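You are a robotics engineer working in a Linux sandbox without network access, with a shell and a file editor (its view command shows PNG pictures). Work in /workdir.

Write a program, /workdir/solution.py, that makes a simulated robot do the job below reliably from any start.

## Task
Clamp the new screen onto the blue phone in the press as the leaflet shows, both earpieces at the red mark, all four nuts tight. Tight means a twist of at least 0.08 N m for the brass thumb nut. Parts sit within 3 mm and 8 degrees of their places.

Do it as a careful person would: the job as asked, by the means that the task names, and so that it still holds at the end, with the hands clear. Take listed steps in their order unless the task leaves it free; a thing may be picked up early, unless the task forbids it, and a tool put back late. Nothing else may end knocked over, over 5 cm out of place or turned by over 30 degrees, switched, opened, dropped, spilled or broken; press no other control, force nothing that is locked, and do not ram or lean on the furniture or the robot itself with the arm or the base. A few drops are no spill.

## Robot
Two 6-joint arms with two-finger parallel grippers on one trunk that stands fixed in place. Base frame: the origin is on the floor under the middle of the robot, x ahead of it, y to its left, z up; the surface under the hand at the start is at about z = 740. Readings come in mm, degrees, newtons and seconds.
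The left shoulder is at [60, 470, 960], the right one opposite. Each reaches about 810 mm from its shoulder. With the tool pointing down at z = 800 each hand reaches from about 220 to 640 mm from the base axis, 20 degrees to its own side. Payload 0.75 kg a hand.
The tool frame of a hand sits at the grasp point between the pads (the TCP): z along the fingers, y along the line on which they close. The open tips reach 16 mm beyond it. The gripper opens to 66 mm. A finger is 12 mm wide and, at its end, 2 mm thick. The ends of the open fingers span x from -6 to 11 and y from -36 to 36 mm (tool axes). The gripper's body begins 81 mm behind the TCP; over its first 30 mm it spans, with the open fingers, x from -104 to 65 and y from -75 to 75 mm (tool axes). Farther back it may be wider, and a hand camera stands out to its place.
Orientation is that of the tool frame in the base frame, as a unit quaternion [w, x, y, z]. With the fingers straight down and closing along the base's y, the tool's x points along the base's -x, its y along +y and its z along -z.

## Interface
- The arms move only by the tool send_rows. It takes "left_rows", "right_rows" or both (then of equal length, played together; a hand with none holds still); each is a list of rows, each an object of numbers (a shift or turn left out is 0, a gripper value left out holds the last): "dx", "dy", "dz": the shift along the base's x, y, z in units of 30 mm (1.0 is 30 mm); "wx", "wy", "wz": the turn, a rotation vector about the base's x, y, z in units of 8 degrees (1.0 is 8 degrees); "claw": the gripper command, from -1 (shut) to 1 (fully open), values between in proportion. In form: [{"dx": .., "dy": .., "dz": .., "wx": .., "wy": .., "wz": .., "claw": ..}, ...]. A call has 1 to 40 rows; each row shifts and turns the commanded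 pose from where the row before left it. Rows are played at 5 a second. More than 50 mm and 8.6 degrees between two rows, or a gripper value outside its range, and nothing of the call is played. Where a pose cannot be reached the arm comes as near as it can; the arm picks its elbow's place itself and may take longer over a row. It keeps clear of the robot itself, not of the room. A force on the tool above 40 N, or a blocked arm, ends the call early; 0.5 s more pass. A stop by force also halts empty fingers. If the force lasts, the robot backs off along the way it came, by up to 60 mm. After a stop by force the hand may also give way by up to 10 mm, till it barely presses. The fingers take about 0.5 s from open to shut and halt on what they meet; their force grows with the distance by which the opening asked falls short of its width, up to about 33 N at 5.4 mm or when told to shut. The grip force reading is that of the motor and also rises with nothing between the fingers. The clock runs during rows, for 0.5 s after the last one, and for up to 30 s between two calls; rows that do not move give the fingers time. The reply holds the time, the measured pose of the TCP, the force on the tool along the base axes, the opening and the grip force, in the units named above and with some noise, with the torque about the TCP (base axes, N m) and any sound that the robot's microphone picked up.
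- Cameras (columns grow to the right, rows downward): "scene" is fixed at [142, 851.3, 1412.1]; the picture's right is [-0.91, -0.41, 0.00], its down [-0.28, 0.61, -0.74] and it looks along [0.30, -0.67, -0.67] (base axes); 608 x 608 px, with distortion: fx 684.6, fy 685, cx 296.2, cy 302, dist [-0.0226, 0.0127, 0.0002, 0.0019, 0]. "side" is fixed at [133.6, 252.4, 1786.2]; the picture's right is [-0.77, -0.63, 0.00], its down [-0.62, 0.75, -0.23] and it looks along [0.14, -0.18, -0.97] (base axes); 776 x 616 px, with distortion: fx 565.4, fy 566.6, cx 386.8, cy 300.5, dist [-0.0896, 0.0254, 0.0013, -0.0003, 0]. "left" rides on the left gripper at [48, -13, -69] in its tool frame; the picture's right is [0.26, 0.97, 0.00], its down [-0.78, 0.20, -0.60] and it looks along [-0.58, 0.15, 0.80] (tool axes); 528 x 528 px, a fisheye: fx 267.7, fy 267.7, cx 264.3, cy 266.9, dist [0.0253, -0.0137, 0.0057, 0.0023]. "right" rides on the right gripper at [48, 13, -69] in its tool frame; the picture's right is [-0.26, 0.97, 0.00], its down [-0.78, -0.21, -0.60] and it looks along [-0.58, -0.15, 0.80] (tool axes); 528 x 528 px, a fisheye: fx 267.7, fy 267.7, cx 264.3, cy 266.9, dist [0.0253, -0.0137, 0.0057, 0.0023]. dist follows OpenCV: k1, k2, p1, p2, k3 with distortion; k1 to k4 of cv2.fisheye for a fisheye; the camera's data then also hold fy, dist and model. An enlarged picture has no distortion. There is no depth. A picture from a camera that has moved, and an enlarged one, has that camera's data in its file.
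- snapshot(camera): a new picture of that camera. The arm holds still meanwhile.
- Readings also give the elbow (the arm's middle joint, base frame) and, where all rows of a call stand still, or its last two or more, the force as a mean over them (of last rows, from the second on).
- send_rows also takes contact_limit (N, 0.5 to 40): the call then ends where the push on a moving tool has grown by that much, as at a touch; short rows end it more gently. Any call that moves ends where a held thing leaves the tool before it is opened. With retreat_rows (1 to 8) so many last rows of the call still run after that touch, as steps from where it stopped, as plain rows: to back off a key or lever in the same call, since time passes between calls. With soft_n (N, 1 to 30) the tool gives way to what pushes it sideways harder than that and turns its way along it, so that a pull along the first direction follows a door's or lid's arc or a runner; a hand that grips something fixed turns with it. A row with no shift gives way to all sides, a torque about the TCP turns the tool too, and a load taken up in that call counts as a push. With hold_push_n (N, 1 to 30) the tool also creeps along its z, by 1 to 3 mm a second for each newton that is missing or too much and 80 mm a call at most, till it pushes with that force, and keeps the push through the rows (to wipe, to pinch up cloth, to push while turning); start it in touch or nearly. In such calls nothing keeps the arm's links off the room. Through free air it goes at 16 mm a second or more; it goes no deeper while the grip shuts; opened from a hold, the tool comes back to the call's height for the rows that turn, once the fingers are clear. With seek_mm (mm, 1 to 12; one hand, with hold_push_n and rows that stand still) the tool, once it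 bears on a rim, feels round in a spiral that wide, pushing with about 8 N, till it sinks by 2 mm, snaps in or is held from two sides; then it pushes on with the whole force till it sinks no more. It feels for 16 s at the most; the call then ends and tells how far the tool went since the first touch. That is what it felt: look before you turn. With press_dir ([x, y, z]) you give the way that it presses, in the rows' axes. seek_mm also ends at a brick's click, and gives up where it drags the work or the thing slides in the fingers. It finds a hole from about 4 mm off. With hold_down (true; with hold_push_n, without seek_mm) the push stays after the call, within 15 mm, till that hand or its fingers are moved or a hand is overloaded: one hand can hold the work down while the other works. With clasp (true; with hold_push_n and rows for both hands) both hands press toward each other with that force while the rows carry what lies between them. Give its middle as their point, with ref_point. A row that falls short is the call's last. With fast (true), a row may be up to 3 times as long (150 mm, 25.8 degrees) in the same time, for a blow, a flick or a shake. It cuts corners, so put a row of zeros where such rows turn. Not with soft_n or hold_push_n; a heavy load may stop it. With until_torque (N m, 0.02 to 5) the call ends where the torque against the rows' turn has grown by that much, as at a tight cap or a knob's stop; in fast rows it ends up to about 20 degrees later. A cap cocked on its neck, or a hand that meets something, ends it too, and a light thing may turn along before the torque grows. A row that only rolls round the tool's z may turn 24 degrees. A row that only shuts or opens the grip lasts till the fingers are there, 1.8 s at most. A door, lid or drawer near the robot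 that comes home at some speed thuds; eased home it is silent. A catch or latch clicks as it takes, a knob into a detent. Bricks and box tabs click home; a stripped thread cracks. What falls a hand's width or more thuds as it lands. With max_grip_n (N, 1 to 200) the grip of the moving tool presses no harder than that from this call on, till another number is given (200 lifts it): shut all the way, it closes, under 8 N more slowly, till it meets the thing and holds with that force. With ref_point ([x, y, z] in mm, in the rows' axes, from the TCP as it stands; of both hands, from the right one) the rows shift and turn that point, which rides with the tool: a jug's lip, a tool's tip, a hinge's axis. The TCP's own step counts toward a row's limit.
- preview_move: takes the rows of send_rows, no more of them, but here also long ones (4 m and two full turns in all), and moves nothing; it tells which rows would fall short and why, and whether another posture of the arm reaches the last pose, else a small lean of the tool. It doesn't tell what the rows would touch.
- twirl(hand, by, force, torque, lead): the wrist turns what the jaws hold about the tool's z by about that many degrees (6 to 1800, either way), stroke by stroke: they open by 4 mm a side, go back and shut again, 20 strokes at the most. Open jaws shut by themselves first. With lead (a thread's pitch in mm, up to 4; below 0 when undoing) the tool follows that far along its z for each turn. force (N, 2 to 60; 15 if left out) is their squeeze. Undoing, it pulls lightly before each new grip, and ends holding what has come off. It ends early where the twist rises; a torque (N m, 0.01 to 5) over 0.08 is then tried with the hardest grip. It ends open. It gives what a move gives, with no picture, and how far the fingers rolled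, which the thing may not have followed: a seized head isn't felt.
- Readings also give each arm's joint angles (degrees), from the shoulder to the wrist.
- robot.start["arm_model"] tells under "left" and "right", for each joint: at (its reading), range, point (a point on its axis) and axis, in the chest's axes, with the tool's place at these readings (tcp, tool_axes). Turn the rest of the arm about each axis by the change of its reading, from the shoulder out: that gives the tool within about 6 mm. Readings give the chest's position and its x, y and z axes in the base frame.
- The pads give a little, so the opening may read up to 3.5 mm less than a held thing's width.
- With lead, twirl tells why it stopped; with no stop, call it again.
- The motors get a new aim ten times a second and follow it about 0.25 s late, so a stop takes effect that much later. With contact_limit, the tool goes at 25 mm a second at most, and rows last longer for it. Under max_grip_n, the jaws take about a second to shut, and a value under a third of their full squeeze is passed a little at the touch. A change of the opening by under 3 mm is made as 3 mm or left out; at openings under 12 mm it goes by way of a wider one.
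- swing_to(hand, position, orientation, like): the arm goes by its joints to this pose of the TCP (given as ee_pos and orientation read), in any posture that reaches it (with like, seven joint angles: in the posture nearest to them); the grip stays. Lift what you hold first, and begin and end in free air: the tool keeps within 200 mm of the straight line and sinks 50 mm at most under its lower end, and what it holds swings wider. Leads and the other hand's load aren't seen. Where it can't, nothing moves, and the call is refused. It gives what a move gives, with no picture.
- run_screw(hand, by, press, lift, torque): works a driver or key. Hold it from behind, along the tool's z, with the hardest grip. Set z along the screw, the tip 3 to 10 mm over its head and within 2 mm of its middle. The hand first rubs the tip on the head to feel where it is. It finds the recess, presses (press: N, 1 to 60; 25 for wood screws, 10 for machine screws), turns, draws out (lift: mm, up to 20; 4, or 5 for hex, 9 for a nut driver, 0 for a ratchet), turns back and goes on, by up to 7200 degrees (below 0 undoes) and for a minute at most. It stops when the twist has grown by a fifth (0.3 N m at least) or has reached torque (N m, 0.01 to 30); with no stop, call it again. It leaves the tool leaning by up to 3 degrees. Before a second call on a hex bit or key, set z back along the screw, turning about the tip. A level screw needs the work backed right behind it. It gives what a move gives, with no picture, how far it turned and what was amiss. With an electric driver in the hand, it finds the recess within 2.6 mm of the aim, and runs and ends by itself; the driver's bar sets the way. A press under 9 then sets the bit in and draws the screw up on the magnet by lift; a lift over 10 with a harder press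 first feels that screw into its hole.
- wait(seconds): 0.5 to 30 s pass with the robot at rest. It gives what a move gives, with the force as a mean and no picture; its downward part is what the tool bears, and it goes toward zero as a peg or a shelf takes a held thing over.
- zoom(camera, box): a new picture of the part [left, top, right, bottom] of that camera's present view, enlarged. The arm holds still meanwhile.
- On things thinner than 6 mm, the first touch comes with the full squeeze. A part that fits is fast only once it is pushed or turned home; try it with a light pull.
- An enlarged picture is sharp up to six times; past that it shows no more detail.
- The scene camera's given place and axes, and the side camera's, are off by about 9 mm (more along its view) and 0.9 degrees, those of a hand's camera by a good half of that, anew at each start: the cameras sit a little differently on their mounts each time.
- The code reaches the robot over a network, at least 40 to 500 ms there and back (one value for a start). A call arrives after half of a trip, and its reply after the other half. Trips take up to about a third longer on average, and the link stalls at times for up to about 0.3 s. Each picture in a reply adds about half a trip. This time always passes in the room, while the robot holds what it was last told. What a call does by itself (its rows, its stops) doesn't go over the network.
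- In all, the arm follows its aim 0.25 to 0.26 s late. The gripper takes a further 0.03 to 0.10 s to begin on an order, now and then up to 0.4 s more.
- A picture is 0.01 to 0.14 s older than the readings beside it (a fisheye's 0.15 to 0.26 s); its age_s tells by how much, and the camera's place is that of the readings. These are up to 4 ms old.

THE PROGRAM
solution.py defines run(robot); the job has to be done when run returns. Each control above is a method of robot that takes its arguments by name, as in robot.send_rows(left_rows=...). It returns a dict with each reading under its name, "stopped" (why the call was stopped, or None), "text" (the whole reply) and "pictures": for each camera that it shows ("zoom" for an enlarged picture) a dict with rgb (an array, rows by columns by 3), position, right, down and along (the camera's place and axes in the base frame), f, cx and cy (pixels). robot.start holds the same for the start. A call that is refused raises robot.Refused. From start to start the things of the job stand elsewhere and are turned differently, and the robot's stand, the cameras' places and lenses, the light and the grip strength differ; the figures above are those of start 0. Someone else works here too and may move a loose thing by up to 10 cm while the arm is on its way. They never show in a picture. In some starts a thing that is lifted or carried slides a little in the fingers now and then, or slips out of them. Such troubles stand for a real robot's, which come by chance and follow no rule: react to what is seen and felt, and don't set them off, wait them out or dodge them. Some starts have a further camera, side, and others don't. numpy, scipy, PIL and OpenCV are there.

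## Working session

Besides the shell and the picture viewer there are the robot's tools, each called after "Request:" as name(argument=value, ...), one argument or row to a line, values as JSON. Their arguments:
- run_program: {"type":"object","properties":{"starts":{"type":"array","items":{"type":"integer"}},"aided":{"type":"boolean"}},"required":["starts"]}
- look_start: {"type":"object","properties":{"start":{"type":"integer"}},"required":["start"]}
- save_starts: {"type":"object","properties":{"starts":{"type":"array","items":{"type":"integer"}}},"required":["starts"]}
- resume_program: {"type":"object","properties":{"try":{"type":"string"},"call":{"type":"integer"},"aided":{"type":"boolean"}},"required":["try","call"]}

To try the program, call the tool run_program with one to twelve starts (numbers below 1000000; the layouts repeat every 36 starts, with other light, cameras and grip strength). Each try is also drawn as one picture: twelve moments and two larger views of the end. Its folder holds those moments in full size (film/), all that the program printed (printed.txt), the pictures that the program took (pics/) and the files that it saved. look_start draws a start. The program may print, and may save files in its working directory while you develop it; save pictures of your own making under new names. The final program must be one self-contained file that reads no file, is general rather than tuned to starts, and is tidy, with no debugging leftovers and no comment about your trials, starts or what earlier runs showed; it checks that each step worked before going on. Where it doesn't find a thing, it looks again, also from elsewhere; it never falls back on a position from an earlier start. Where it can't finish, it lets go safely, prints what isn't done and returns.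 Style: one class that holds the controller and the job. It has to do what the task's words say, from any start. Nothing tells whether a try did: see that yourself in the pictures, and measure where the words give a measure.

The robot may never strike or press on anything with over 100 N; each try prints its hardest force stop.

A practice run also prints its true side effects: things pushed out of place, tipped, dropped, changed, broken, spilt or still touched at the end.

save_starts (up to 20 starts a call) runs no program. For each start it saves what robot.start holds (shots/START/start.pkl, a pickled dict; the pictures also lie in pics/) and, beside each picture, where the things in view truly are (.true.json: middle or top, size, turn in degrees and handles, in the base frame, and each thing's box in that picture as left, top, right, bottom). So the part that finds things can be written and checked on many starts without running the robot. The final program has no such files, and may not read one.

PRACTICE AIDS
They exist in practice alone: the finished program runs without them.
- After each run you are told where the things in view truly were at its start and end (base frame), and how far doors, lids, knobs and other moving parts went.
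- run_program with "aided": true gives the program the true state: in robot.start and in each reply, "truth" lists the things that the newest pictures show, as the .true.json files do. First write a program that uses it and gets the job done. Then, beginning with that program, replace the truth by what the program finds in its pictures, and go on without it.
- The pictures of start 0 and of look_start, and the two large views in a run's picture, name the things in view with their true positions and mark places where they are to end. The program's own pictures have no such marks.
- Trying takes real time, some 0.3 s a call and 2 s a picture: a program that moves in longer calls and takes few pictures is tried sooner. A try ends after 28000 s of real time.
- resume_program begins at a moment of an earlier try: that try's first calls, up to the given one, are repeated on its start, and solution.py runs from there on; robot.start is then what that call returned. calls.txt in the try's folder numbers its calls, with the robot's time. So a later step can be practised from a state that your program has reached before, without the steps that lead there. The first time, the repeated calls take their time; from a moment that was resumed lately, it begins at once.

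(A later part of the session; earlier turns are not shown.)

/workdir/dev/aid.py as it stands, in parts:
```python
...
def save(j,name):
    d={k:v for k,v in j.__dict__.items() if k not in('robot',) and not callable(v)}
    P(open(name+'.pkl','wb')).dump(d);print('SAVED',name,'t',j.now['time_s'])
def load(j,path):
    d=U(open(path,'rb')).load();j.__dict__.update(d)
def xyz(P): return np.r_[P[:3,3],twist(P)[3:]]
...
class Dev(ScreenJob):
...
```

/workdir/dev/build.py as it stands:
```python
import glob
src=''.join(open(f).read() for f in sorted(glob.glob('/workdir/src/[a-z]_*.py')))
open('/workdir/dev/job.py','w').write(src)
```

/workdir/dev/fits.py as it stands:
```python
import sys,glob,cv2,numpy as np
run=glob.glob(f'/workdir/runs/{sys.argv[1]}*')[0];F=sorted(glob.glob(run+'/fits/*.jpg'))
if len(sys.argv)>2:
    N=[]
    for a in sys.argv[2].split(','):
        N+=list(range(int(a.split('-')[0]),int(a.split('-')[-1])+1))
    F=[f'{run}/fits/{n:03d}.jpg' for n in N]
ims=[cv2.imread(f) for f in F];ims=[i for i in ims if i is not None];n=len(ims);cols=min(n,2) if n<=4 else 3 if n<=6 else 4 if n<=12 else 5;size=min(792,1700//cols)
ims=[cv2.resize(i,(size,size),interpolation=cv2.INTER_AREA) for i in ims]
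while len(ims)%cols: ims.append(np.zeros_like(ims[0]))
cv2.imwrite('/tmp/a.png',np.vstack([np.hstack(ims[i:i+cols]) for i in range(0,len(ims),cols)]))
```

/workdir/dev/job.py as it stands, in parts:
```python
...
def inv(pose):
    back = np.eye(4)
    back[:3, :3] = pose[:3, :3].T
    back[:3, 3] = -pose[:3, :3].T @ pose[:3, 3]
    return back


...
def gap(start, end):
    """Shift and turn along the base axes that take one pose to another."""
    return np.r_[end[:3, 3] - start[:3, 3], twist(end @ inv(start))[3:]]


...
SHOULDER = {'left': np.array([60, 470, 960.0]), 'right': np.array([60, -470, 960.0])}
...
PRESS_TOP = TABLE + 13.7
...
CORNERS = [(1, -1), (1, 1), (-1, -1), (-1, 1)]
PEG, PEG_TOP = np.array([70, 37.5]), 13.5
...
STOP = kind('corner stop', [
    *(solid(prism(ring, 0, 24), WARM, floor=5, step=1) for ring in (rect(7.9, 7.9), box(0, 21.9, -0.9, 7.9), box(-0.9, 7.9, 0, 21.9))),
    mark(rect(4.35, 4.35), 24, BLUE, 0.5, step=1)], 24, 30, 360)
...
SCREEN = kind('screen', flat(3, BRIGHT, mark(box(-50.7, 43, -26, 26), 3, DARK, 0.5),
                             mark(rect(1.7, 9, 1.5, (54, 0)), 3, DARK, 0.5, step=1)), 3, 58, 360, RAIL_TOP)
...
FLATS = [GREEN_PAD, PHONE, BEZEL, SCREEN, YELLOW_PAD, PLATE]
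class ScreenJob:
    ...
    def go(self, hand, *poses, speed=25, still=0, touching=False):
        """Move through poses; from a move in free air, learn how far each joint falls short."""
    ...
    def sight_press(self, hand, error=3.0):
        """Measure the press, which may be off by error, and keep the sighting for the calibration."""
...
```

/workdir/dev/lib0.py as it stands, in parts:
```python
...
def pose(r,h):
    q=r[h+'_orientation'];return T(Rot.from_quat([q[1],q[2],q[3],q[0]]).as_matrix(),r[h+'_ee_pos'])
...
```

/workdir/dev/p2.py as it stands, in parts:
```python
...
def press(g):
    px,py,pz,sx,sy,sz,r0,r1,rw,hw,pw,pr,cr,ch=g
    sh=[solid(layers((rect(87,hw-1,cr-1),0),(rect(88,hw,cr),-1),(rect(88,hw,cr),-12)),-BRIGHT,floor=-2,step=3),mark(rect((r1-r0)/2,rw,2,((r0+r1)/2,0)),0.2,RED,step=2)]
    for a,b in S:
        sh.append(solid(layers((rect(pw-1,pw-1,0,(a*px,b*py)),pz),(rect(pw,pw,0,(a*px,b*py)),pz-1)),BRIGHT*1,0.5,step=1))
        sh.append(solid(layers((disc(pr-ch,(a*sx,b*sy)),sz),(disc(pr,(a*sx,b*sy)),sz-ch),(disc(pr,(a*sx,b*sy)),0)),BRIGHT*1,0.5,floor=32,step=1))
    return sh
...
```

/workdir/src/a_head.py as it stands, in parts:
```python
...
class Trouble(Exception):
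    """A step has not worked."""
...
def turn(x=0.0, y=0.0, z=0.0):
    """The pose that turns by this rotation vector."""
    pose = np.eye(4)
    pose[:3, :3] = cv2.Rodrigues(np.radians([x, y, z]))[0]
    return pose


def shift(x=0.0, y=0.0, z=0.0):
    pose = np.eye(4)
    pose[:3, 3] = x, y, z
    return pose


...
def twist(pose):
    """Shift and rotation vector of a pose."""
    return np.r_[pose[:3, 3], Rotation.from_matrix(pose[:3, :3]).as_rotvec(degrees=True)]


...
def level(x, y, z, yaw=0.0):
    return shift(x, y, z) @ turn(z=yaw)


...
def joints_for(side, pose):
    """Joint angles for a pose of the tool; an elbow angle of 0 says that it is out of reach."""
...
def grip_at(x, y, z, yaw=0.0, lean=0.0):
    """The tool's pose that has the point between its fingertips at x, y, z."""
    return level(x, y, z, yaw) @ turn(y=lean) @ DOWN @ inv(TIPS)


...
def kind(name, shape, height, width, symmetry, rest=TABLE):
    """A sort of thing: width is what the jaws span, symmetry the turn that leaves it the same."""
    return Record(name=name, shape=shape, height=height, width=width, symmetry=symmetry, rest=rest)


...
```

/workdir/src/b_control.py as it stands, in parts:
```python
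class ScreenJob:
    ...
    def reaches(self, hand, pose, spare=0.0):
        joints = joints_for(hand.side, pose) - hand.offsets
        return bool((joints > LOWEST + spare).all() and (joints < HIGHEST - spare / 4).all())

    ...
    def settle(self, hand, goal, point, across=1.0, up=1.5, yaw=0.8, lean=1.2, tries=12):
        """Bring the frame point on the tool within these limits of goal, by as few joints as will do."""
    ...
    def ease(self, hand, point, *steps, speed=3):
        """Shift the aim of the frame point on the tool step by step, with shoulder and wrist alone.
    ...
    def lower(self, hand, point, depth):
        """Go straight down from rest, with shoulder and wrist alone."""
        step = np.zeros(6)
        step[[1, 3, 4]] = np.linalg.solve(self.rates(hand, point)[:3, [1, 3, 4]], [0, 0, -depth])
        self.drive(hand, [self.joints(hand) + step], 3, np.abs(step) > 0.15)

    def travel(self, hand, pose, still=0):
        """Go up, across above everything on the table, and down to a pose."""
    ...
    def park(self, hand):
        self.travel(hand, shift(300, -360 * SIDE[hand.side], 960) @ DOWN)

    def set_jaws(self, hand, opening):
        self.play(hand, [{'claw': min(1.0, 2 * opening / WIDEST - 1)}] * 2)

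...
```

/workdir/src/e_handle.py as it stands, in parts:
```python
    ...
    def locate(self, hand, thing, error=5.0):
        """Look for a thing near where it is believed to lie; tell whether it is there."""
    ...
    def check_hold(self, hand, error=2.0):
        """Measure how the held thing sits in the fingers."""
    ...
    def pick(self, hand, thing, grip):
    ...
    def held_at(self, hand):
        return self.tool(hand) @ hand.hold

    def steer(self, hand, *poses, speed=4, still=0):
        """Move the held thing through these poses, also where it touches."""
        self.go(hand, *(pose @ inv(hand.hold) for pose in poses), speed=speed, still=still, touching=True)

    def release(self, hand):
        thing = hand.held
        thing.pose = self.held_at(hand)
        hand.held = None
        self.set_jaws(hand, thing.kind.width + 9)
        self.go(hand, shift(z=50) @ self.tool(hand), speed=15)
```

Request:
run_program(
  starts=[4],
  aided=true,
)

```text
start 4: the program ran to its end; ended at 238 s after 79 calls; force stops 0; side effects: none; picture: runs/016_start4/film.png
truly, at the start (base frame, mm): screen press middle [472.0, 53.0, 772.0], turned -99.0 degrees; orange corner stop middle [358.0, 413.0, 752.0], turned -101.0 degrees; orange corner stop middle [288.0, 212.0, 752.0], turned 75.0 degrees; orange corner stop middle [338.0, 215.0, 752.0], turned 177.0 degrees; orange corner stop middle [354.0, 343.0, 752.0], turned 107.0 degrees; green rubber pad middle [509.0, 376.0, 754.0], turned -102.0 degrees; open blue phone middle [491.0, 292.0, 757.0], turned -102.0 degrees; white screen bezel middle [474.0, 208.0, 754.0], turned -102.0 degrees; new phone screen middle [570.0, -97.0, 754.0], turned -87.0 degrees; yellow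 rubber pad middle [575.0, -182.0, 756.0], turned -87.0 degrees; pressure plate middle [580.0, -268.0, 758.0], turned -87.0 degrees; red clamp bar middle [318.0, -91.0, 745.0], turned 118.0 degrees; red clamp bar middle [336.0, -267.0, 745.0], turned -104.0 degrees; brass thumb nut middle [426.0, -90.0, 747.0], turned -166.0 degrees; brass thumb nut middle [404.0, -176.0, 747.0], turned -125.0 degrees; brass thumb nut middle [442.0, -243.0, 747.0], turned -1.0 degrees
truly, at the end (base frame, mm): screen press middle [428.0, 55.0, 772.0], turned -77.0 degrees; orange corner stop middle [358.0, 413.0, 752.0], turned -101.0 degrees; orange corner stop middle [288.0, 212.0, 752.0], turned 75.0 degrees; orange corner stop middle [338.0, 215.0, 752.0], turned 177.0 degrees; orange corner stop middle [354.0, 343.0, 752.0], turned 107.0 degrees; green rubber pad middle [509.0, 376.0, 754.0], turned -102.0 degrees; open blue phone middle [491.0, 292.0, 757.0], turned -102.0 degrees; white screen bezel middle [474.0, 208.0, 754.0], turned -102.0 degrees; new phone screen middle [570.0, -97.0, 754.0], turned -87.0 degrees; yellow rubber pad middle [575.0, -182.0, 756.0], turned -87.0 degrees; pressure plate middle [580.0, -268.0, 758.0], turned -87.0 degrees; red clamp bar middle [318.0, -91.0, 745.0], turned 118.0 degrees; red clamp bar middle [336.0, -267.0, 745.0], turned -104.0 degrees; brass thumb nut middle [426.0, -90.0, 747.0], turned -166.0 degrees; brass thumb nut middle [404.0, -176.0, 747.0], turned -125.0 degrees; brass thumb nut middle [442.0, -243.0, 747.0], turned -1.0 degrees
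True [-0.93  0.18  0.11 -0.08  0.12  0.28]
right [-0.01  0.32 -0.4   0.91  2.66  1.  ] [-0.55  6.48  3.46 -0.73 -0.1  -0.03] [461.57  56.13 753.7    0.     0.    -8.65] 37.310152530670166
True [ 0.05  1.18  0.   -1.37 -0.46 -1.09]
left [ 1.61  0.44 -0.49 -3.38  0.64 -1.96] [ 7.76 -1.07 14.21 -0.4  -0.22 -0.19] [468.07  51.25 753.7    0.     0.    -9.42] 81.6079912185669
SAVED cal t 124.2
[array([ 45.1 ,  46.48,  73.72,  -0.  ,  59.8 , 125.68]), array([ 45.68,  47.18,  72.31,   0.  ,  60.5 , -53.74])]
46.5 32.1
[11.37  4.61  0.75 -0.18 -0.92  0.27] [16.59, -8.98, -0.76] [0.09, 0.0, -0.53] 46.7
[19.28 10.31  1.14 -0.44 -1.09  1.46] [19.12, -8.91, -1.8] [0.15, 0.08, -0.19] 46.7
[21.   16.08  0.52  0.11 -0.58  2.82] [13.21, -1.45, -1.74] [-0.1, -0.05, 0.03] 46.5
[29.42 20.84  1.28  0.06 -1.2   3.22] [18.97, -4.86, -1.06] [0.15, 0.21, 0.0] 46.7
[34.2  24.57  1.3   0.21 -1.3   3.87] [20.57, -4.41, -0.91] [0.12, 0.56, 0.07] 46.7
[34.   24.79  1.83  0.04 -1.07  4.28] [18.53, -2.55, -0.66] [0.04, 0.42, 0.08] 46.5
[26.69 21.    1.69  0.56 -0.47  3.52] [12.55, 1.74, -1.44] [-0.09, 0.11, 0.11] 46.0
[32.86 21.21  2.77  0.32 -1.05  3.12] [13.52, 2.8, -0.34] [0.2, 0.08, -0.23] 44.6
[417.86  41.21 753.7    0.     0.     3.11]
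True [422.58  50.67 753.7    0.     0.    13.05]
left [ 1.58  0.27 -0.26 -3.31  0.52 -1.94] [ 7.92 -0.95 14.69 -0.34 -0.24 -0.21] [423.01  53.61 753.7    0.     0.    12.89]
True [423.16  53.71 753.7    0.     0.    12.85]
right [-0.66  0.28 -0.32  0.9   2.59  1.09] [-0.66  6.43  3.59 -0.74 -0.08 -0.01] [423.04  53.4  753.7    0.     0.    12.84]
SAVED dragged t 238.1
```

```bash
cd /workdir; cat runs/016*/printed.txt; python3 dev/fits.py 016; tail -2 runs/016*/calls.txt
```

```text
True [-0.93  0.18  0.11 -0.08  0.12  0.28]
right [-0.01  0.32 -0.4   0.91  2.66  1.  ] [-0.55  6.48  3.46 -0.73 -0.1  -0.03] [461.57  56.13 753.7    0.     0.    -8.65] 37.310152530670166
True [ 0.05  1.18  0.   -1.37 -0.46 -1.09]
left [ 1.61  0.44 -0.49 -3.38  0.64 -1.96] [ 7.76 -1.07 14.21 -0.4  -0.22 -0.19] [468.07  51.25 753.7    0.     0.    -9.42] 81.6079912185669
SAVED cal t 124.2
[array([ 45.1 ,  46.48,  73.72,  -0.  ,  59.8 , 125.68]), array([ 45.68,  47.18,  72.31,   0.  ,  60.5 , -53.74])]
46.5 32.1
[11.37  4.61  0.75 -0.18 -0.92  0.27] [16.59, -8.98, -0.76] [0.09, 0.0, -0.53] 46.7
[19.28 10.31  1.14 -0.44 -1.09  1.46] [19.12, -8.91, -1.8] [0.15, 0.08, -0.19] 46.7
[21.   16.08  0.52  0.11 -0.58  2.82] [13.21, -1.45, -1.74] [-0.1, -0.05, 0.03] 46.5
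[29.42 20.84  1.28  0.06 -1.2   3.22] [18.97, -4.86, -1.06] [0.15, 0.21, 0.0] 46.7
[34.2  24.57  1.3   0.21 -1.3   3.87] [20.57, -4.41, -0.91] [0.12, 0.56, 0.07] 46.7
[34.   24.79  1.83  0.04 -1.07  4.28] [18.53, -2.55, -0.66] [0.04, 0.42, 0.08] 46.5
[26.69 21.    1.69  0.56 -0.47  3.52] [12.55, 1.74, -1.44] [-0.09, 0.11, 0.11] 46.0
[32.86 21.21  2.77  0.32 -1.05  3.12] [13.52, 2.8, -0.34] [0.2, 0.08, -0.23] 44.6
[417.86  41.21 753.7    0.     0.     3.11]
True [422.58  50.67 753.7    0.     0.    13.05]
left [ 1.58  0.27 -0.26 -3.31  0.52 -1.94] [ 7.92 -0.95 14.69 -0.34 -0.24 -0.21] [423.01  53.61 753.7    0.     0.    12.89]
True [423.16  53.71 753.7    0.     0.    12.85]
right [-0.66  0.28 -0.32  0.9   2.59  1.09] [-0.66  6.43  3.59 -0.74 -0.08 -0.01] [423.04  53.4  753.7    0.     0.    12.84]
SAVED dragged t 238.1
78 229.2 s snapshot
79 238.1 s send_rows
```

View /tmp/a.png

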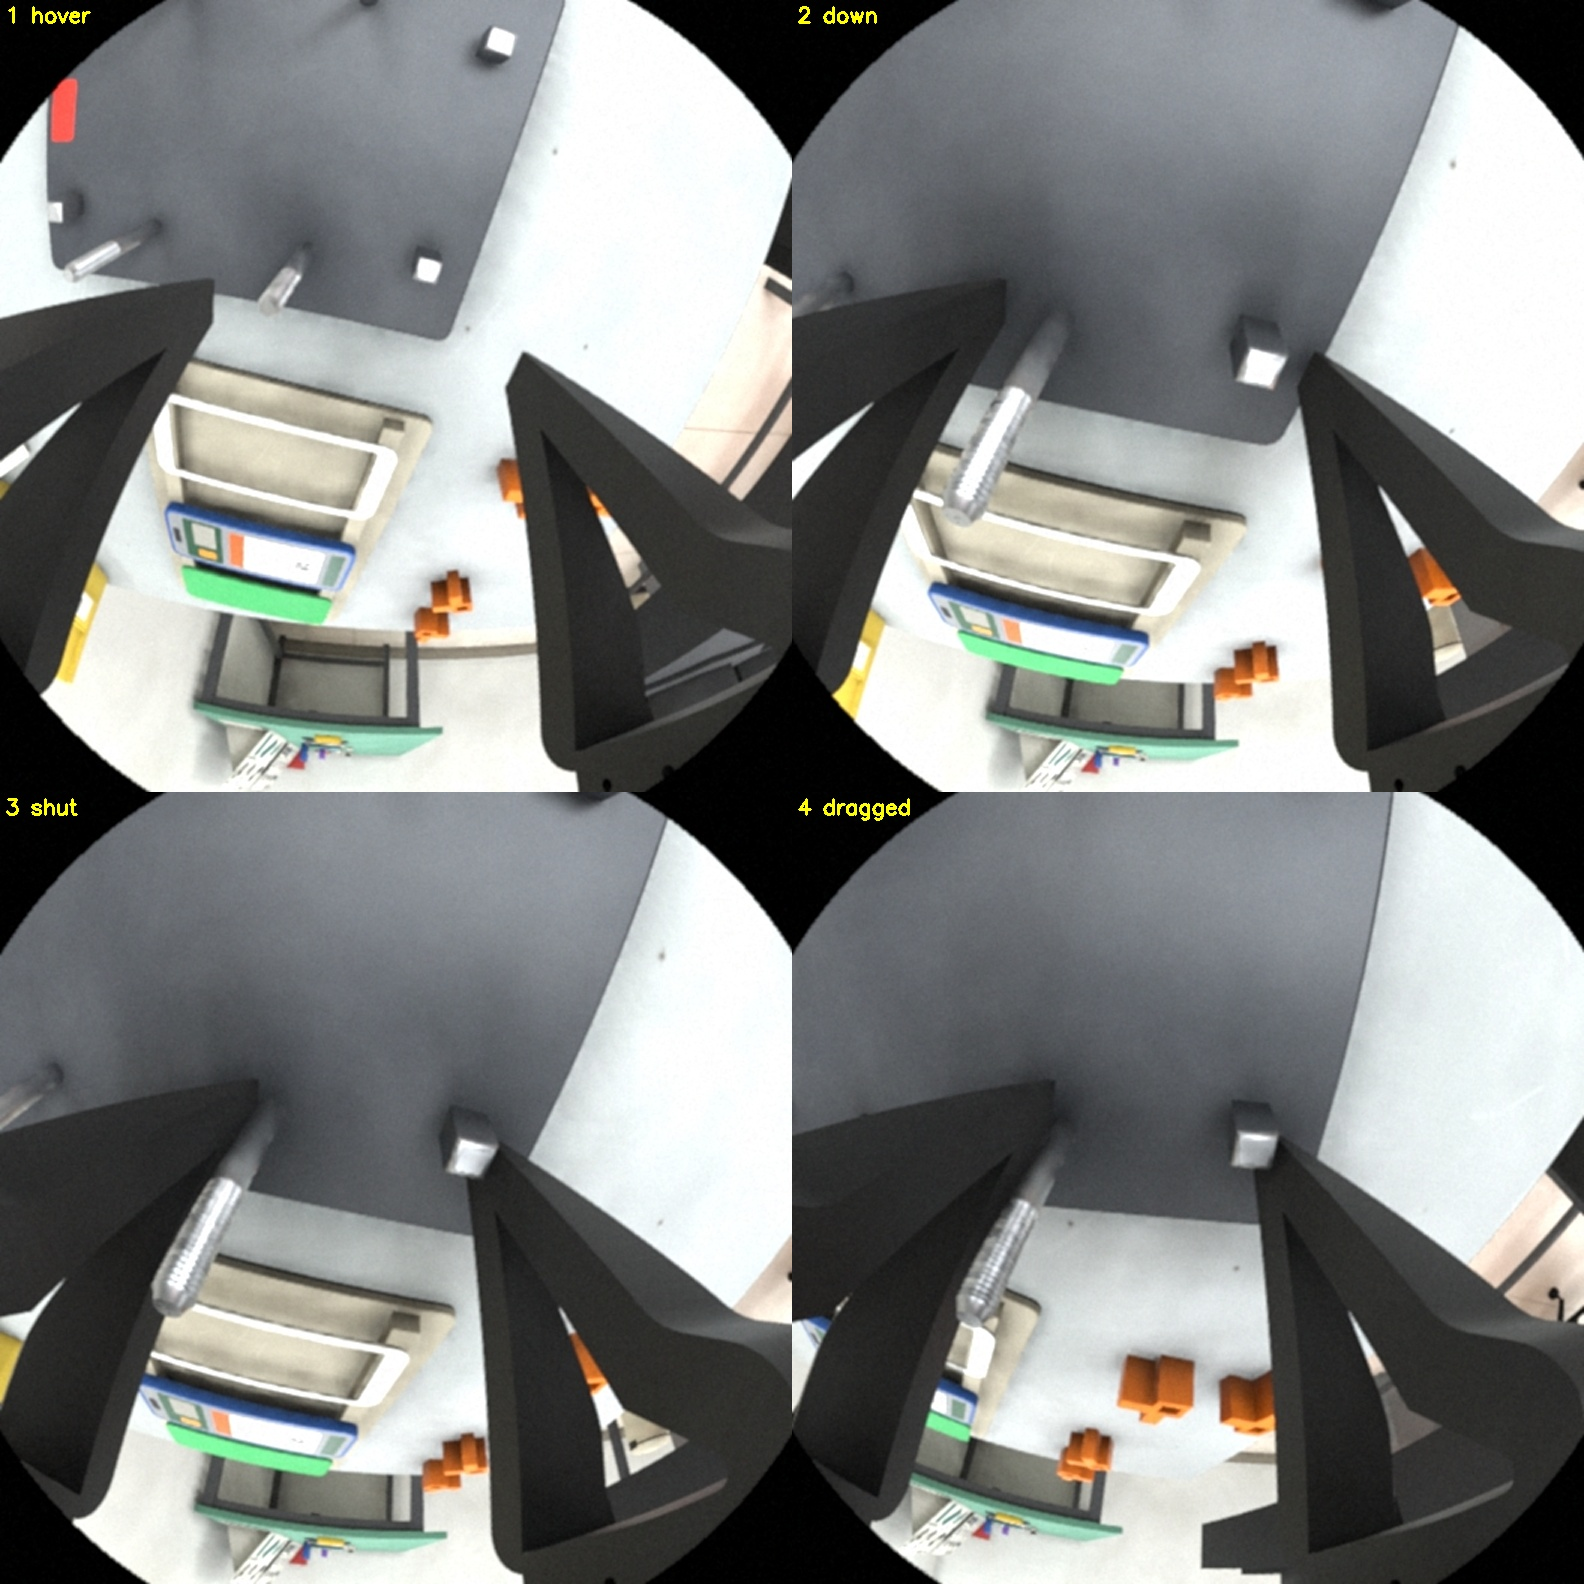

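```bash
cd /workdir; python3 - <<'E'
s=open('src/e_handle.py').read()
s+='''    def height(self, hand, slot):
        return self.held_at(hand)[2, 3] - slot[2, 3]

    def wiggle(self, hand, radius, sink=0.0):
        """Let the aim of the held thing circle and sink."""
        arc = np.linspace(0, 4 * np.pi, 13)
        path = np.c_[radius * np.sin(arc / 4) * np.cos(arc), radius * np.sin(arc / 4) * np.sin(arc), -sink * arc / arc[-1]]
        self.ease(hand, hand.hold, *np.diff(path, axis=0), speed=5)

    def slip_on(self, hand, slot, entry):
        """Lower the held thing over the pegs or posts whose tips stand entry above its slot."""
        for attempt in range(6):
            above = shift(*0.25 * attempt * np.array([np.cos(2.4 * attempt), np.sin(2.4 * attempt)]), entry + 3.5) @ slot
            self.go(hand, shift(z=8) @ above @ inv(hand.hold), above @ inv(hand.hold), speed=6)
            self.settle(hand, above, hand.hold, 0.6, 1.5, 0.5)
            print('   above', twist(inv(slot) @ self.held_at(hand)))
            self.lower(hand, hand.hold, self.height(hand, slot) - entry + 7)
            print('   lower', twist(inv(slot) @ self.held_at(hand)))
            if self.height(hand, slot) > entry - 4:
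                self.ease(hand, hand.hold, (*gap(self.held_at(hand), slot)[:2], 0))
                self.wiggle(hand, 3, 2)
                print('   wiggle', twist(inv(slot) @ self.held_at(hand)))
            if self.height(hand, slot) < entry - 4:
                self.wiggle(hand, 1, self.height(hand, slot) + 2)
                print('   down', twist(inv(slot) @ self.held_at(hand)))
                return
        raise Trouble('it does not go on')

    def lay_in(self, hand, slot):
        """Dip one long edge of the held part between the stops, slide it to them, level it and lower it."""
        side = np.sign((inv(slot) @ np.r_[SHOULDER[hand.side], 1])[1])
        rim = PRESS_TOP + STOP.height - slot[2, 3]
        edge = shift(y=29 * side)

        def dipped(y, depth, roll):
            return slot @ shift(0, side * y, rim - depth) @ turn(x=-side * roll) @ inv(edge)

        def show(tag):
            print('  ', tag, twist(inv(slot) @ self.held_at(hand) @ edge) - [0, 29 * side, rim, 0, 0, 0], self.now[hand.side + '_force'])

        self.go(hand, *(dipped(19, depth, 12) @ inv(hand.hold) for depth in (-35, -6)), speed=8)
        self.settle(hand, dipped(19, -6, 12) @ edge, hand.hold @ edge, 0.8, 2, 0.5)
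        show('above')
        self.steer(hand, dipped(19, 4, 12))
        show('dipped')
        self.steer(hand, dipped(31.5, 4, 12), speed=3)
        show('slid')
        self.steer(hand, *(dipped(31.5, 4, roll) for roll in (9, 6, 3, 0)))
        show('level')
        self.steer(hand, dipped(29, rim + 1, 0), speed=3)
        show('down')

'''
open('src/e_handle.py','w').write(s)
E
python3 dev/build.py
cat >> dev/aid.py <<'E'
def simple_grip(j,h,t,slots,base):
    """least lean that reaches both"""
    for lean in (0,8,-8,16,-16,24,-24,32,-32):
        for slot in slots:
            for flip in (0,180):
                x,y,z,yaw=base
                g=grip_at(x,y,z,yaw+flip,lean)
                if t.kind in FLATS: g=level(x,y,z,yaw+flip)@shift(-0.5*lean)@grip_at(0,0,0,0,lean)
                if all(j.reaches(h,shift(z=z)@p@g,8) for z in(0,40) for p in (t.pose,slot)):
                    print('grip',t.kind.name,h.side,lean,flip);return g,slot
    raise Trouble('no grip '+t.kind.name)
E
cat > solution.py <<'E'
import sys; sys.path.insert(0,'/workdir/dev')
from aid import *
def run(robot):
    j=Dev(robot);load(j,'/workdir/runs/016_start4/dragged.pkl');h=j.hands[0]
    stops=[t for t in j.things if t.kind is STOP]
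    for t,c in zip(stops,CORNERS):
        yaw={(1,1):180,(-1,-1):0,(1,-1):90,(-1,1):-90}[c]
        slot=lambda:j.press.pose@level(*PEG*c,0,yaw)
        g,_=simple_grip(j,h,t,[slot()],(3.5,7,9,0) if yaw%180==0 else (7,3.5,9,90))
        j.pick(h,t,g)
        j.travel(h,slot()@shift(z=30)@inv(h.hold),still=2)
        j.check_hold(h);print(j.sight_press(h),xyz(j.press.pose))
        S=slot();j.slip_on(h,S,PEG_TOP)
        j.release(h);t.pose=S;j.set_jaws(h,66)
        j.locate(h,t);print('placed',twist(inv(S)@t.pose))
    save(j,'stops');z=0
    for k,tz in zip(FLATS,(-2,2,-2,-2,1,4)):
        t=[t for t in j.things if t.kind is k][0];h=j.hands[int(t.pose[1,3]<0)]
        if k is SCREEN: j.park(j.hands[0])
        S=j.press.pose@shift(z=z);z+=k.height
        g,_=simple_grip(j,h,t,[S],(0,0,tz,0))
        j.pick(h,t,g)
        j.travel(h,S@shift(z=60-S[2,3]+PRESS_TOP)@inv(h.hold),still=2)
        j.check_hold(h);print(j.sight_press(h),xyz(j.press.pose),xyz(h.hold))
        j.lay_in(h,S);j.check_hold(h);print('at',twist(inv(S)@j.held_at(h)))
        j.release(h);t.pose=S
        j.locate(h,t);print('placed',twist(inv(S)@t.pose));save(j,'flat%d'%z)
E
```

```text
(no output)
```

Request:
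resume_program(
  try="016_start4",
  call=79,
  aided=true,
)

```text
start 4: the program crashed; ended at 238 s after 0 calls; force stops 0; side effects: none; picture: runs/017_start4/film.png
truly, at the start (base frame, mm): screen press middle [472.0, 53.0, 772.0], turned -99.0 degrees; orange corner stop middle [358.0, 413.0, 752.0], turned -101.0 degrees; orange corner stop middle [288.0, 212.0, 752.0], turned 75.0 degrees; orange corner stop middle [338.0, 215.0, 752.0], turned 177.0 degrees; orange corner stop middle [354.0, 343.0, 752.0], turned 107.0 degrees; green rubber pad middle [509.0, 376.0, 754.0], turned -102.0 degrees; open blue phone middle [491.0, 292.0, 757.0], turned -102.0 degrees; white screen bezel middle [474.0, 208.0, 754.0], turned -102.0 degrees; new phone screen middle [570.0, -97.0, 754.0], turned -87.0 degrees; yellow rubber pad middle [575.0, -182.0, 756.0], turned -87.0 degrees; pressure plate middle [580.0, -268.0, 758.0], turned -87.0 degrees; red clamp bar middle [318.0, -91.0, 745.0], turned 118.0 degrees; red clamp bar middle [336.0, -267.0, 745.0], turned -104.0 degrees; brass thumb nut middle [426.0, -90.0, 747.0], turned -166.0 degrees; brass thumb nut middle [404.0, -176.0, 747.0], turned -125.0 degrees; brass thumb nut middle [442.0, -243.0, 747.0], turned -1.0 degrees
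truly, at the end (base frame, mm): screen press middle [428.0, 55.0, 772.0], turned -77.0 degrees; orange corner stop middle [358.0, 413.0, 752.0], turned -101.0 degrees; orange corner stop middle [288.0, 212.0, 752.0], turned 75.0 degrees; orange corner stop middle [338.0, 215.0, 752.0], turned 177.0 degrees; orange corner stop middle [354.0, 343.0, 752.0], turned 107.0 degrees; green rubber pad middle [509.0, 376.0, 754.0], turned -102.0 degrees; open blue phone middle [491.0, 292.0, 757.0], turned -102.0 degrees; white screen bezel middle [474.0, 208.0, 754.0], turned -102.0 degrees; new phone screen middle [570.0, -97.0, 754.0], turned -87.0 degrees; yellow rubber pad middle [575.0, -182.0, 756.0], turned -87.0 degrees; pressure plate middle [580.0, -268.0, 758.0], turned -87.0 degrees; red clamp bar middle [318.0, -91.0, 745.0], turned 118.0 degrees; red clamp bar middle [336.0, -267.0, 745.0], turned -104.0 degrees; brass thumb nut middle [426.0, -90.0, 747.0], turned -166.0 degrees; brass thumb nut middle [404.0, -176.0, 747.0], turned -125.0 degrees; brass thumb nut middle [442.0, -243.0, 747.0], turned -1.0 degrees
Traceback (most recent call last):
  File "solution.py", line 9, in run
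    g,_=simple_grip(j,h,t,[slot()],(3.5,7,9,0) if yaw%180==0 else (7,3.5,9,90))
        ~~~~~~~~~~~^^^^^^^^^^^^^^^^^^^^^^^^^^^^^^^^^^^^^^^^^^^^^^^^^^^^^^^^^^^^
  File "/workdir/dev/aid.py", line 70, in simple_grip
    raise Trouble('no grip '+t.kind.name)
job.Trouble: no grip corner stop
```

```bash
cd /workdir; sed 's/ sd \[.*//' runs/017*/printed.txt; python3 dev/fits.py 017 17-46
```

```text
Traceback (most recent call last):
  File "solution.py", line 9, in run
    g,_=simple_grip(j,h,t,[slot()],(3.5,7,9,0) if yaw%180==0 else (7,3.5,9,90))
        ~~~~~~~~~~~^^^^^^^^^^^^^^^^^^^^^^^^^^^^^^^^^^^^^^^^^^^^^^^^^^^^^^^^^^^^
  File "/workdir/dev/aid.py", line 70, in simple_grip
    raise Trouble('no grip '+t.kind.name)
job.Trouble: no grip corner stop[ WARN:0@0.007] global loadsave.cpp:275 findDecoder imread_('/workdir/runs/017_start4/fits/017.jpg'): can't open/read file: check file path/integrity
[ WARN:0@0.007] global loadsave.cpp:275 findDecoder imread_('/workdir/runs/017_start4/fits/018.jpg'): can't open/read file: check file path/integrity
[ WARN:0@0.007] global loadsave.cpp:275 findDecoder imread_('/workdir/runs/017_start4/fits/019.jpg'): can't open/read file: check file path/integrity
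[ WARN:0@0.007] global loadsave.cpp:275 findDecoder imread_('/workdir/runs/017_start4/fits/020.jpg'): can't open/read file: check file path/integrity
[ WARN:0@0.007] global loadsave.cpp:275 findDecoder imread_('/workdir/runs/017_start4/fits/021.jpg'): can't open/read file: check file path/integrity
[ WARN:0@0.007] global loadsave.cpp:275 findDecoder imread_('/workdir/runs/017_start4/fits/022.jpg'): can't open/read file: check file path/integrity
[ WARN:0@0.007] global loadsave.cpp:275 findDecoder imread_('/workdir/runs/017_start4/fits/023.jpg'): can't open/read file: check file path/integrity
[ WARN:0@0.007] global loadsave.cpp:275 findDecoder imread_('/workdir/runs/017_start4/fits/024.jpg'): can't open/read file: check file path/integrity
[ WARN:0@0.007] global loadsave.cpp:275 findDecoder imread_('/workdir/runs/017_start4/fits/025.jpg'): can't open/read file: check file path/integrity
[ WARN:0@0.007] global loadsave.cpp:275 findDecoder imread_('/workdir/runs/017_start4/fits/026.jpg'): can't open/read file: check file path/integrity
[ WARN:0@0.007] global loadsave.cpp:275 findDecoder imread_('/workdir/runs/017_start4/fits/027.jpg'): can't open/read file: check file path/integrity
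[ WARN:0@0.007] global loadsave.cpp:275 findDecoder imread_('/workdir/runs/017_start4/fits/028.jpg'): can't open/read file: check file path/integrity
[ WARN:0@0.007] global loadsave.cpp:275 findDecoder imread_('/workdir/runs/017_start4/fits/029.jpg'): can't open/read file: check file path/integrity
[ WARN:0@0.007] global loadsave.cpp:275 findDecoder imread_('/workdir/runs/017_start4/fits/030.jpg'): can't open/read file: check file path/integrity
[ WARN:0@0.007] global loadsave.cpp:275 findDecoder imread_('/workdir/runs/017_start4/fits/031.jpg'): can't open/read file: check file path/integrity
[ WARN:0@0.007] global loadsave.cpp:275 findDecoder imread_('/workdir/runs/017_start4/fits/032.jpg'): can't open/read file: check file path/integrity
[ WARN:0@0.007] global loadsave.cpp:275 findDecoder imread_('/workdir/runs/017_start4/fits/033.jpg'): can't open/read file: check file path/integrity
[ WARN:0@0.007] global loadsave.cpp:275 findDecoder imread_('/workdir/runs/017_start4/fits/034.jpg'): can't open/read file: check file path/integrity
[ WARN:0@0.007] global loadsave.cpp:275 findDecoder imread_('/workdir/runs/017_start4/fits/035.jpg'): can't open/read file: check file path/integrity
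[ WARN:0@0.007] global loadsave.cpp:275 findDecoder imread_('/workdir/runs/017_start4/fits/036.jpg'): can't open/read file: check file path/integrity
[ WARN:0@0.007] global loadsave.cpp:275 findDecoder imread_('/workdir/runs/017_start4/fits/037.jpg'): can't open/read file: check file path/integrity
[ WARN:0@0.007] global loadsave.cpp:275 findDecoder imread_('/workdir/runs/017_start4/fits/038.jpg'): can't open/read file: check file path/integrity
[ WARN:0@0.007] global loadsave.cpp:275 findDecoder imread_('/workdir/runs/017_start4/fits/039.jpg'): can't open/read file: check file path/integrity
[ WARN:0@0.007] global loadsave.cpp:275 findDecoder imread_('/workdir/runs/017_start4/fits/040.jpg'): can't open/read file: check file path/integrity
[ WARN:0@0.007] global loadsave.cpp:275 findDecoder imread_('/workdir/runs/017_start4/fits/041.jpg'): can't open/read file: check file path/integrity
[ WARN:0@0.007] global loadsave.cpp:275 findDecoder imread_('/workdir/runs/017_start4/fits/042.jpg'): can't open/read file: check file path/integrity
[ WARN:0@0.007] global loadsave.cpp:275 findDecoder imread_('/workdir/runs/017_start4/fits/043.jpg'): can't open/read file: check file path/integrity
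[ WARN:0@0.007] global loadsave.cpp:275 findDecoder imread_('/workdir/runs/017_start4/fits/044.jpg'): can't open/read file: check file path/integrity
[ WARN:0@0.007] global loadsave.cpp:275 findDecoder imread_('/workdir/runs/017_start4/fits/045.jpg'): can't open/read file: check file path/integrity
[ WARN:0@0.007] global loadsave.cpp:275 findDecoder imread_('/workdir/runs/017_start4/fits/046.jpg'): can't open/read file: check file path/integrity
Traceback (most recent call last):
  File "/workdir/dev/fits.py", line 8, in <module>
    ims=[cv2.imread(f) for f in F];ims=[i for i in ims if i is not None];n=len(ims);cols=min(n,2) if n<=4 else 3 if n<=6 else 4 if n<=12 else 5;size=min(792,1700//cols)
                                                                                                                                                             ~~~~^^~~~~
ZeroDivisionError: integer division or modulo by zero
```

View /tmp/a.png

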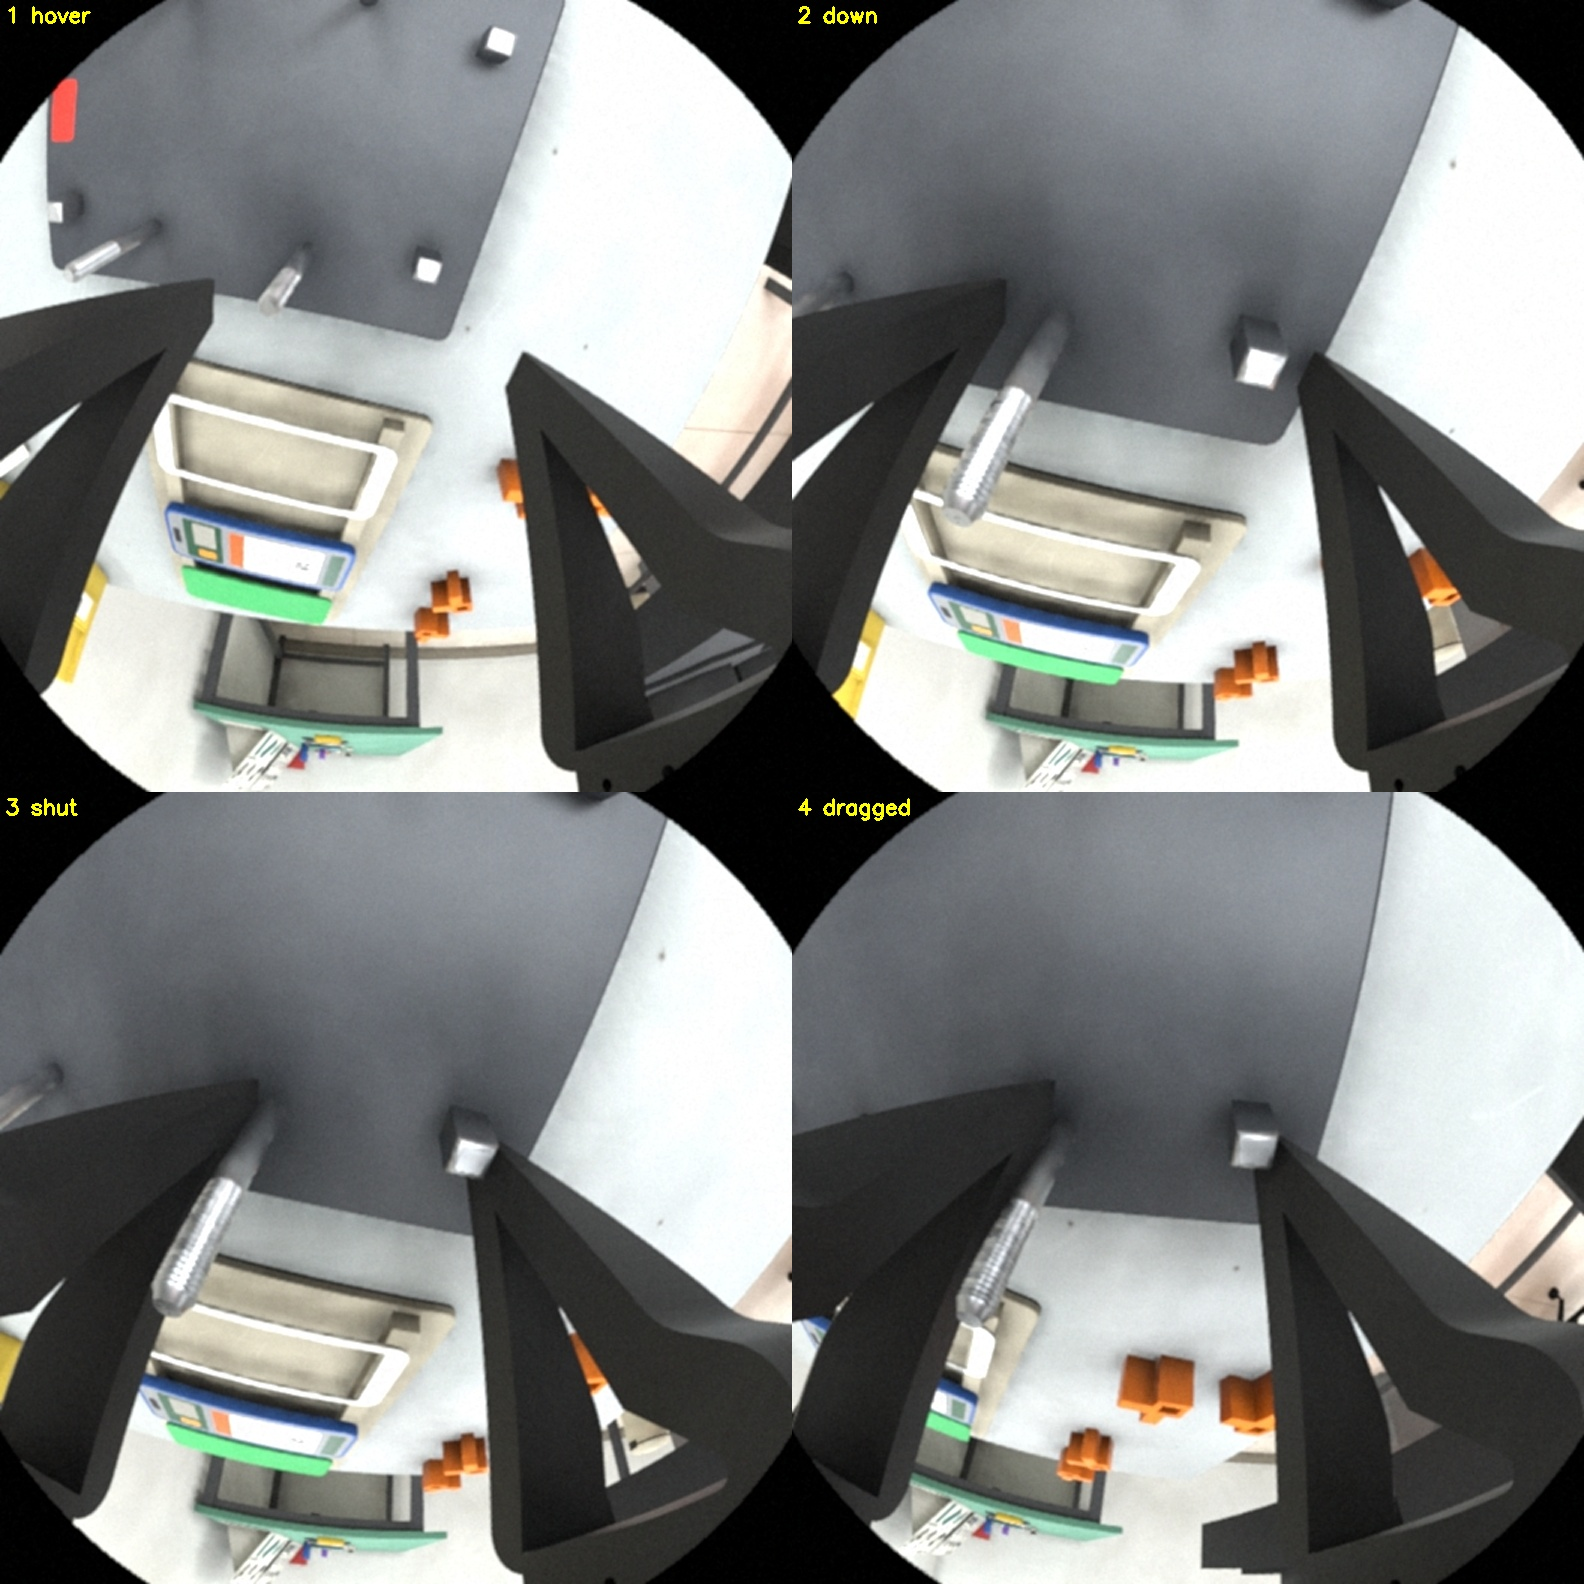

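```bash
cd /workdir; python3 - <<'E'
import sys; sys.path.insert(0,'/workdir/dev')
from aid import *
j=Dev(Record(start=None));load(j,'/workdir/runs/016_start4/dragged.pkl');h=j.hands[0]
t=[t for t in j.things if t.kind is STOP][0];S=j.press.pose@level(70,-37.5,0,90)
for lean in(0,16,-16,32,-32):
  for flip in(0,180):
    g=grip_at(7,3.5,9,90+flip,lean);print(lean,flip,joints_for('left',t.pose@g),joints_for('left',S@g),joints_for('left',shift(z=40)@S@g),(S@g)[:3,3])
E
```

```text
0 0 [ 10.83  18.9  131.07  -0.    30.03 179.83] [0. 0. 0. 0. 0. 0.] [0. 0. 0. 0. 0. 0.] [491.48  37.72 778.7 ]
0 180 [ 10.83  19.61 129.64   0.    30.75  -0.17] [0. 0. 0. 0. 0. 0.] [0. 0. 0. 0. 0. 0.] [497.82  39.16 778.7 ]
16 0 [ 10.79  14.85 143.67   0.62   5.48 179.18] [  50.01   61.71   43.84  -15.37   67.73 -112.13] [  50.01   58.47   42.46  -14.93   72.19 -113.42] [487.31  36.76 777.18]
16 180 [ 10.86  27.76 116.06  -0.05  52.17  -0.11] [0. 0. 0. 0. 0. 0.] [0. 0. 0. 0. 0. 0.] [502.    40.11 777.18]
-16 0 [ 10.86  26.77 117.55  -0.05  51.68 179.89] [0. 0. 0. 0. 0. 0.] [0. 0. 0. 0. 0. 0.] [495.91  38.72 778.98]
-16 180 [ 10.79  15.02 142.38   0.5    6.6   -0.69] [ 49.47  62.54  41.82 -15.18  68.74  66.98] [ 49.47  59.4   40.27 -14.76  73.28  65.7 ] [493.4   38.15 778.98]
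32 0 [ 10.73  17.8  154.27 179.64  24.08   0.09] [ 54.99  57.93  56.65 -35.5   57.68 -94.78] [ 54.99  53.9   56.51 -34.09  61.1  -97.55] [483.7   35.94 774.55]
32 180 [ 10.88  37.89 102.12  -0.07  71.98  -0.08] [0. 0. 0. 0. 0. 0.] [0. 0. 0. 0. 0. 0.] [505.61  40.93 774.55]
-32 0 [ 10.88  36.74 103.64  -0.07  71.63 179.92] [0. 0. 0. 0. 0. 0.] [0. 0. 0. 0. 0. 0.] [500.23  39.71 777.99]
-32 180 [  10.73   17.02  153.28  179.63   22.3  -179.88] [ 54.47  58.07  55.66 -35.16  58.11  84.17] [ 54.47  54.11  55.39 -33.77  61.59  81.41] [489.07  37.17 777.99]
```

```bash
cd /workdir; python3 - <<'E'
s=open('solution.py').read()
s=s.replace("    for t,c in zip(stops,CORNERS):\n","    stops=stops[2:]+stops[:2]\n    for t,c in zip(stops,CORNERS):\n")
open('solution.py','w').write(s)
import sys; sys.path.insert(0,'/workdir/dev')
from aid import *
j=Dev(Record(start=None));load(j,'/workdir/runs/016_start4/dragged.pkl');h=j.hands[0]
stops=[t for t in j.things if t.kind is STOP];stops=stops[2:]+stops[:2]
for t,c in zip(stops,CORNERS):
    yaw={(1,1):180,(-1,-1):0,(1,-1):90,(-1,1):-90}[c]
    g,_=simple_grip(j,h,t,[j.press.pose@level(*PEG*c,0,yaw)],(3.5,7,9,0) if yaw%180==0 else (7,3.5,9,90))
for k in FLATS:
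    t=[t for t in j.things if t.kind is k][0];h=j.hands[int(t.pose[1,3]<0)]
    simple_grip(j,h,t,[j.press.pose],(0,0,0,0))
E
```

```text
grip corner stop left 16 0
grip corner stop left 0 0
grip corner stop left 0 0
grip corner stop left 0 0
grip green pad left 0 0
grip phone left 0 0
grip bezel left 0 0
grip screen right 24 180
grip yellow pad right 24 180
grip pressure plate right 24 180
```

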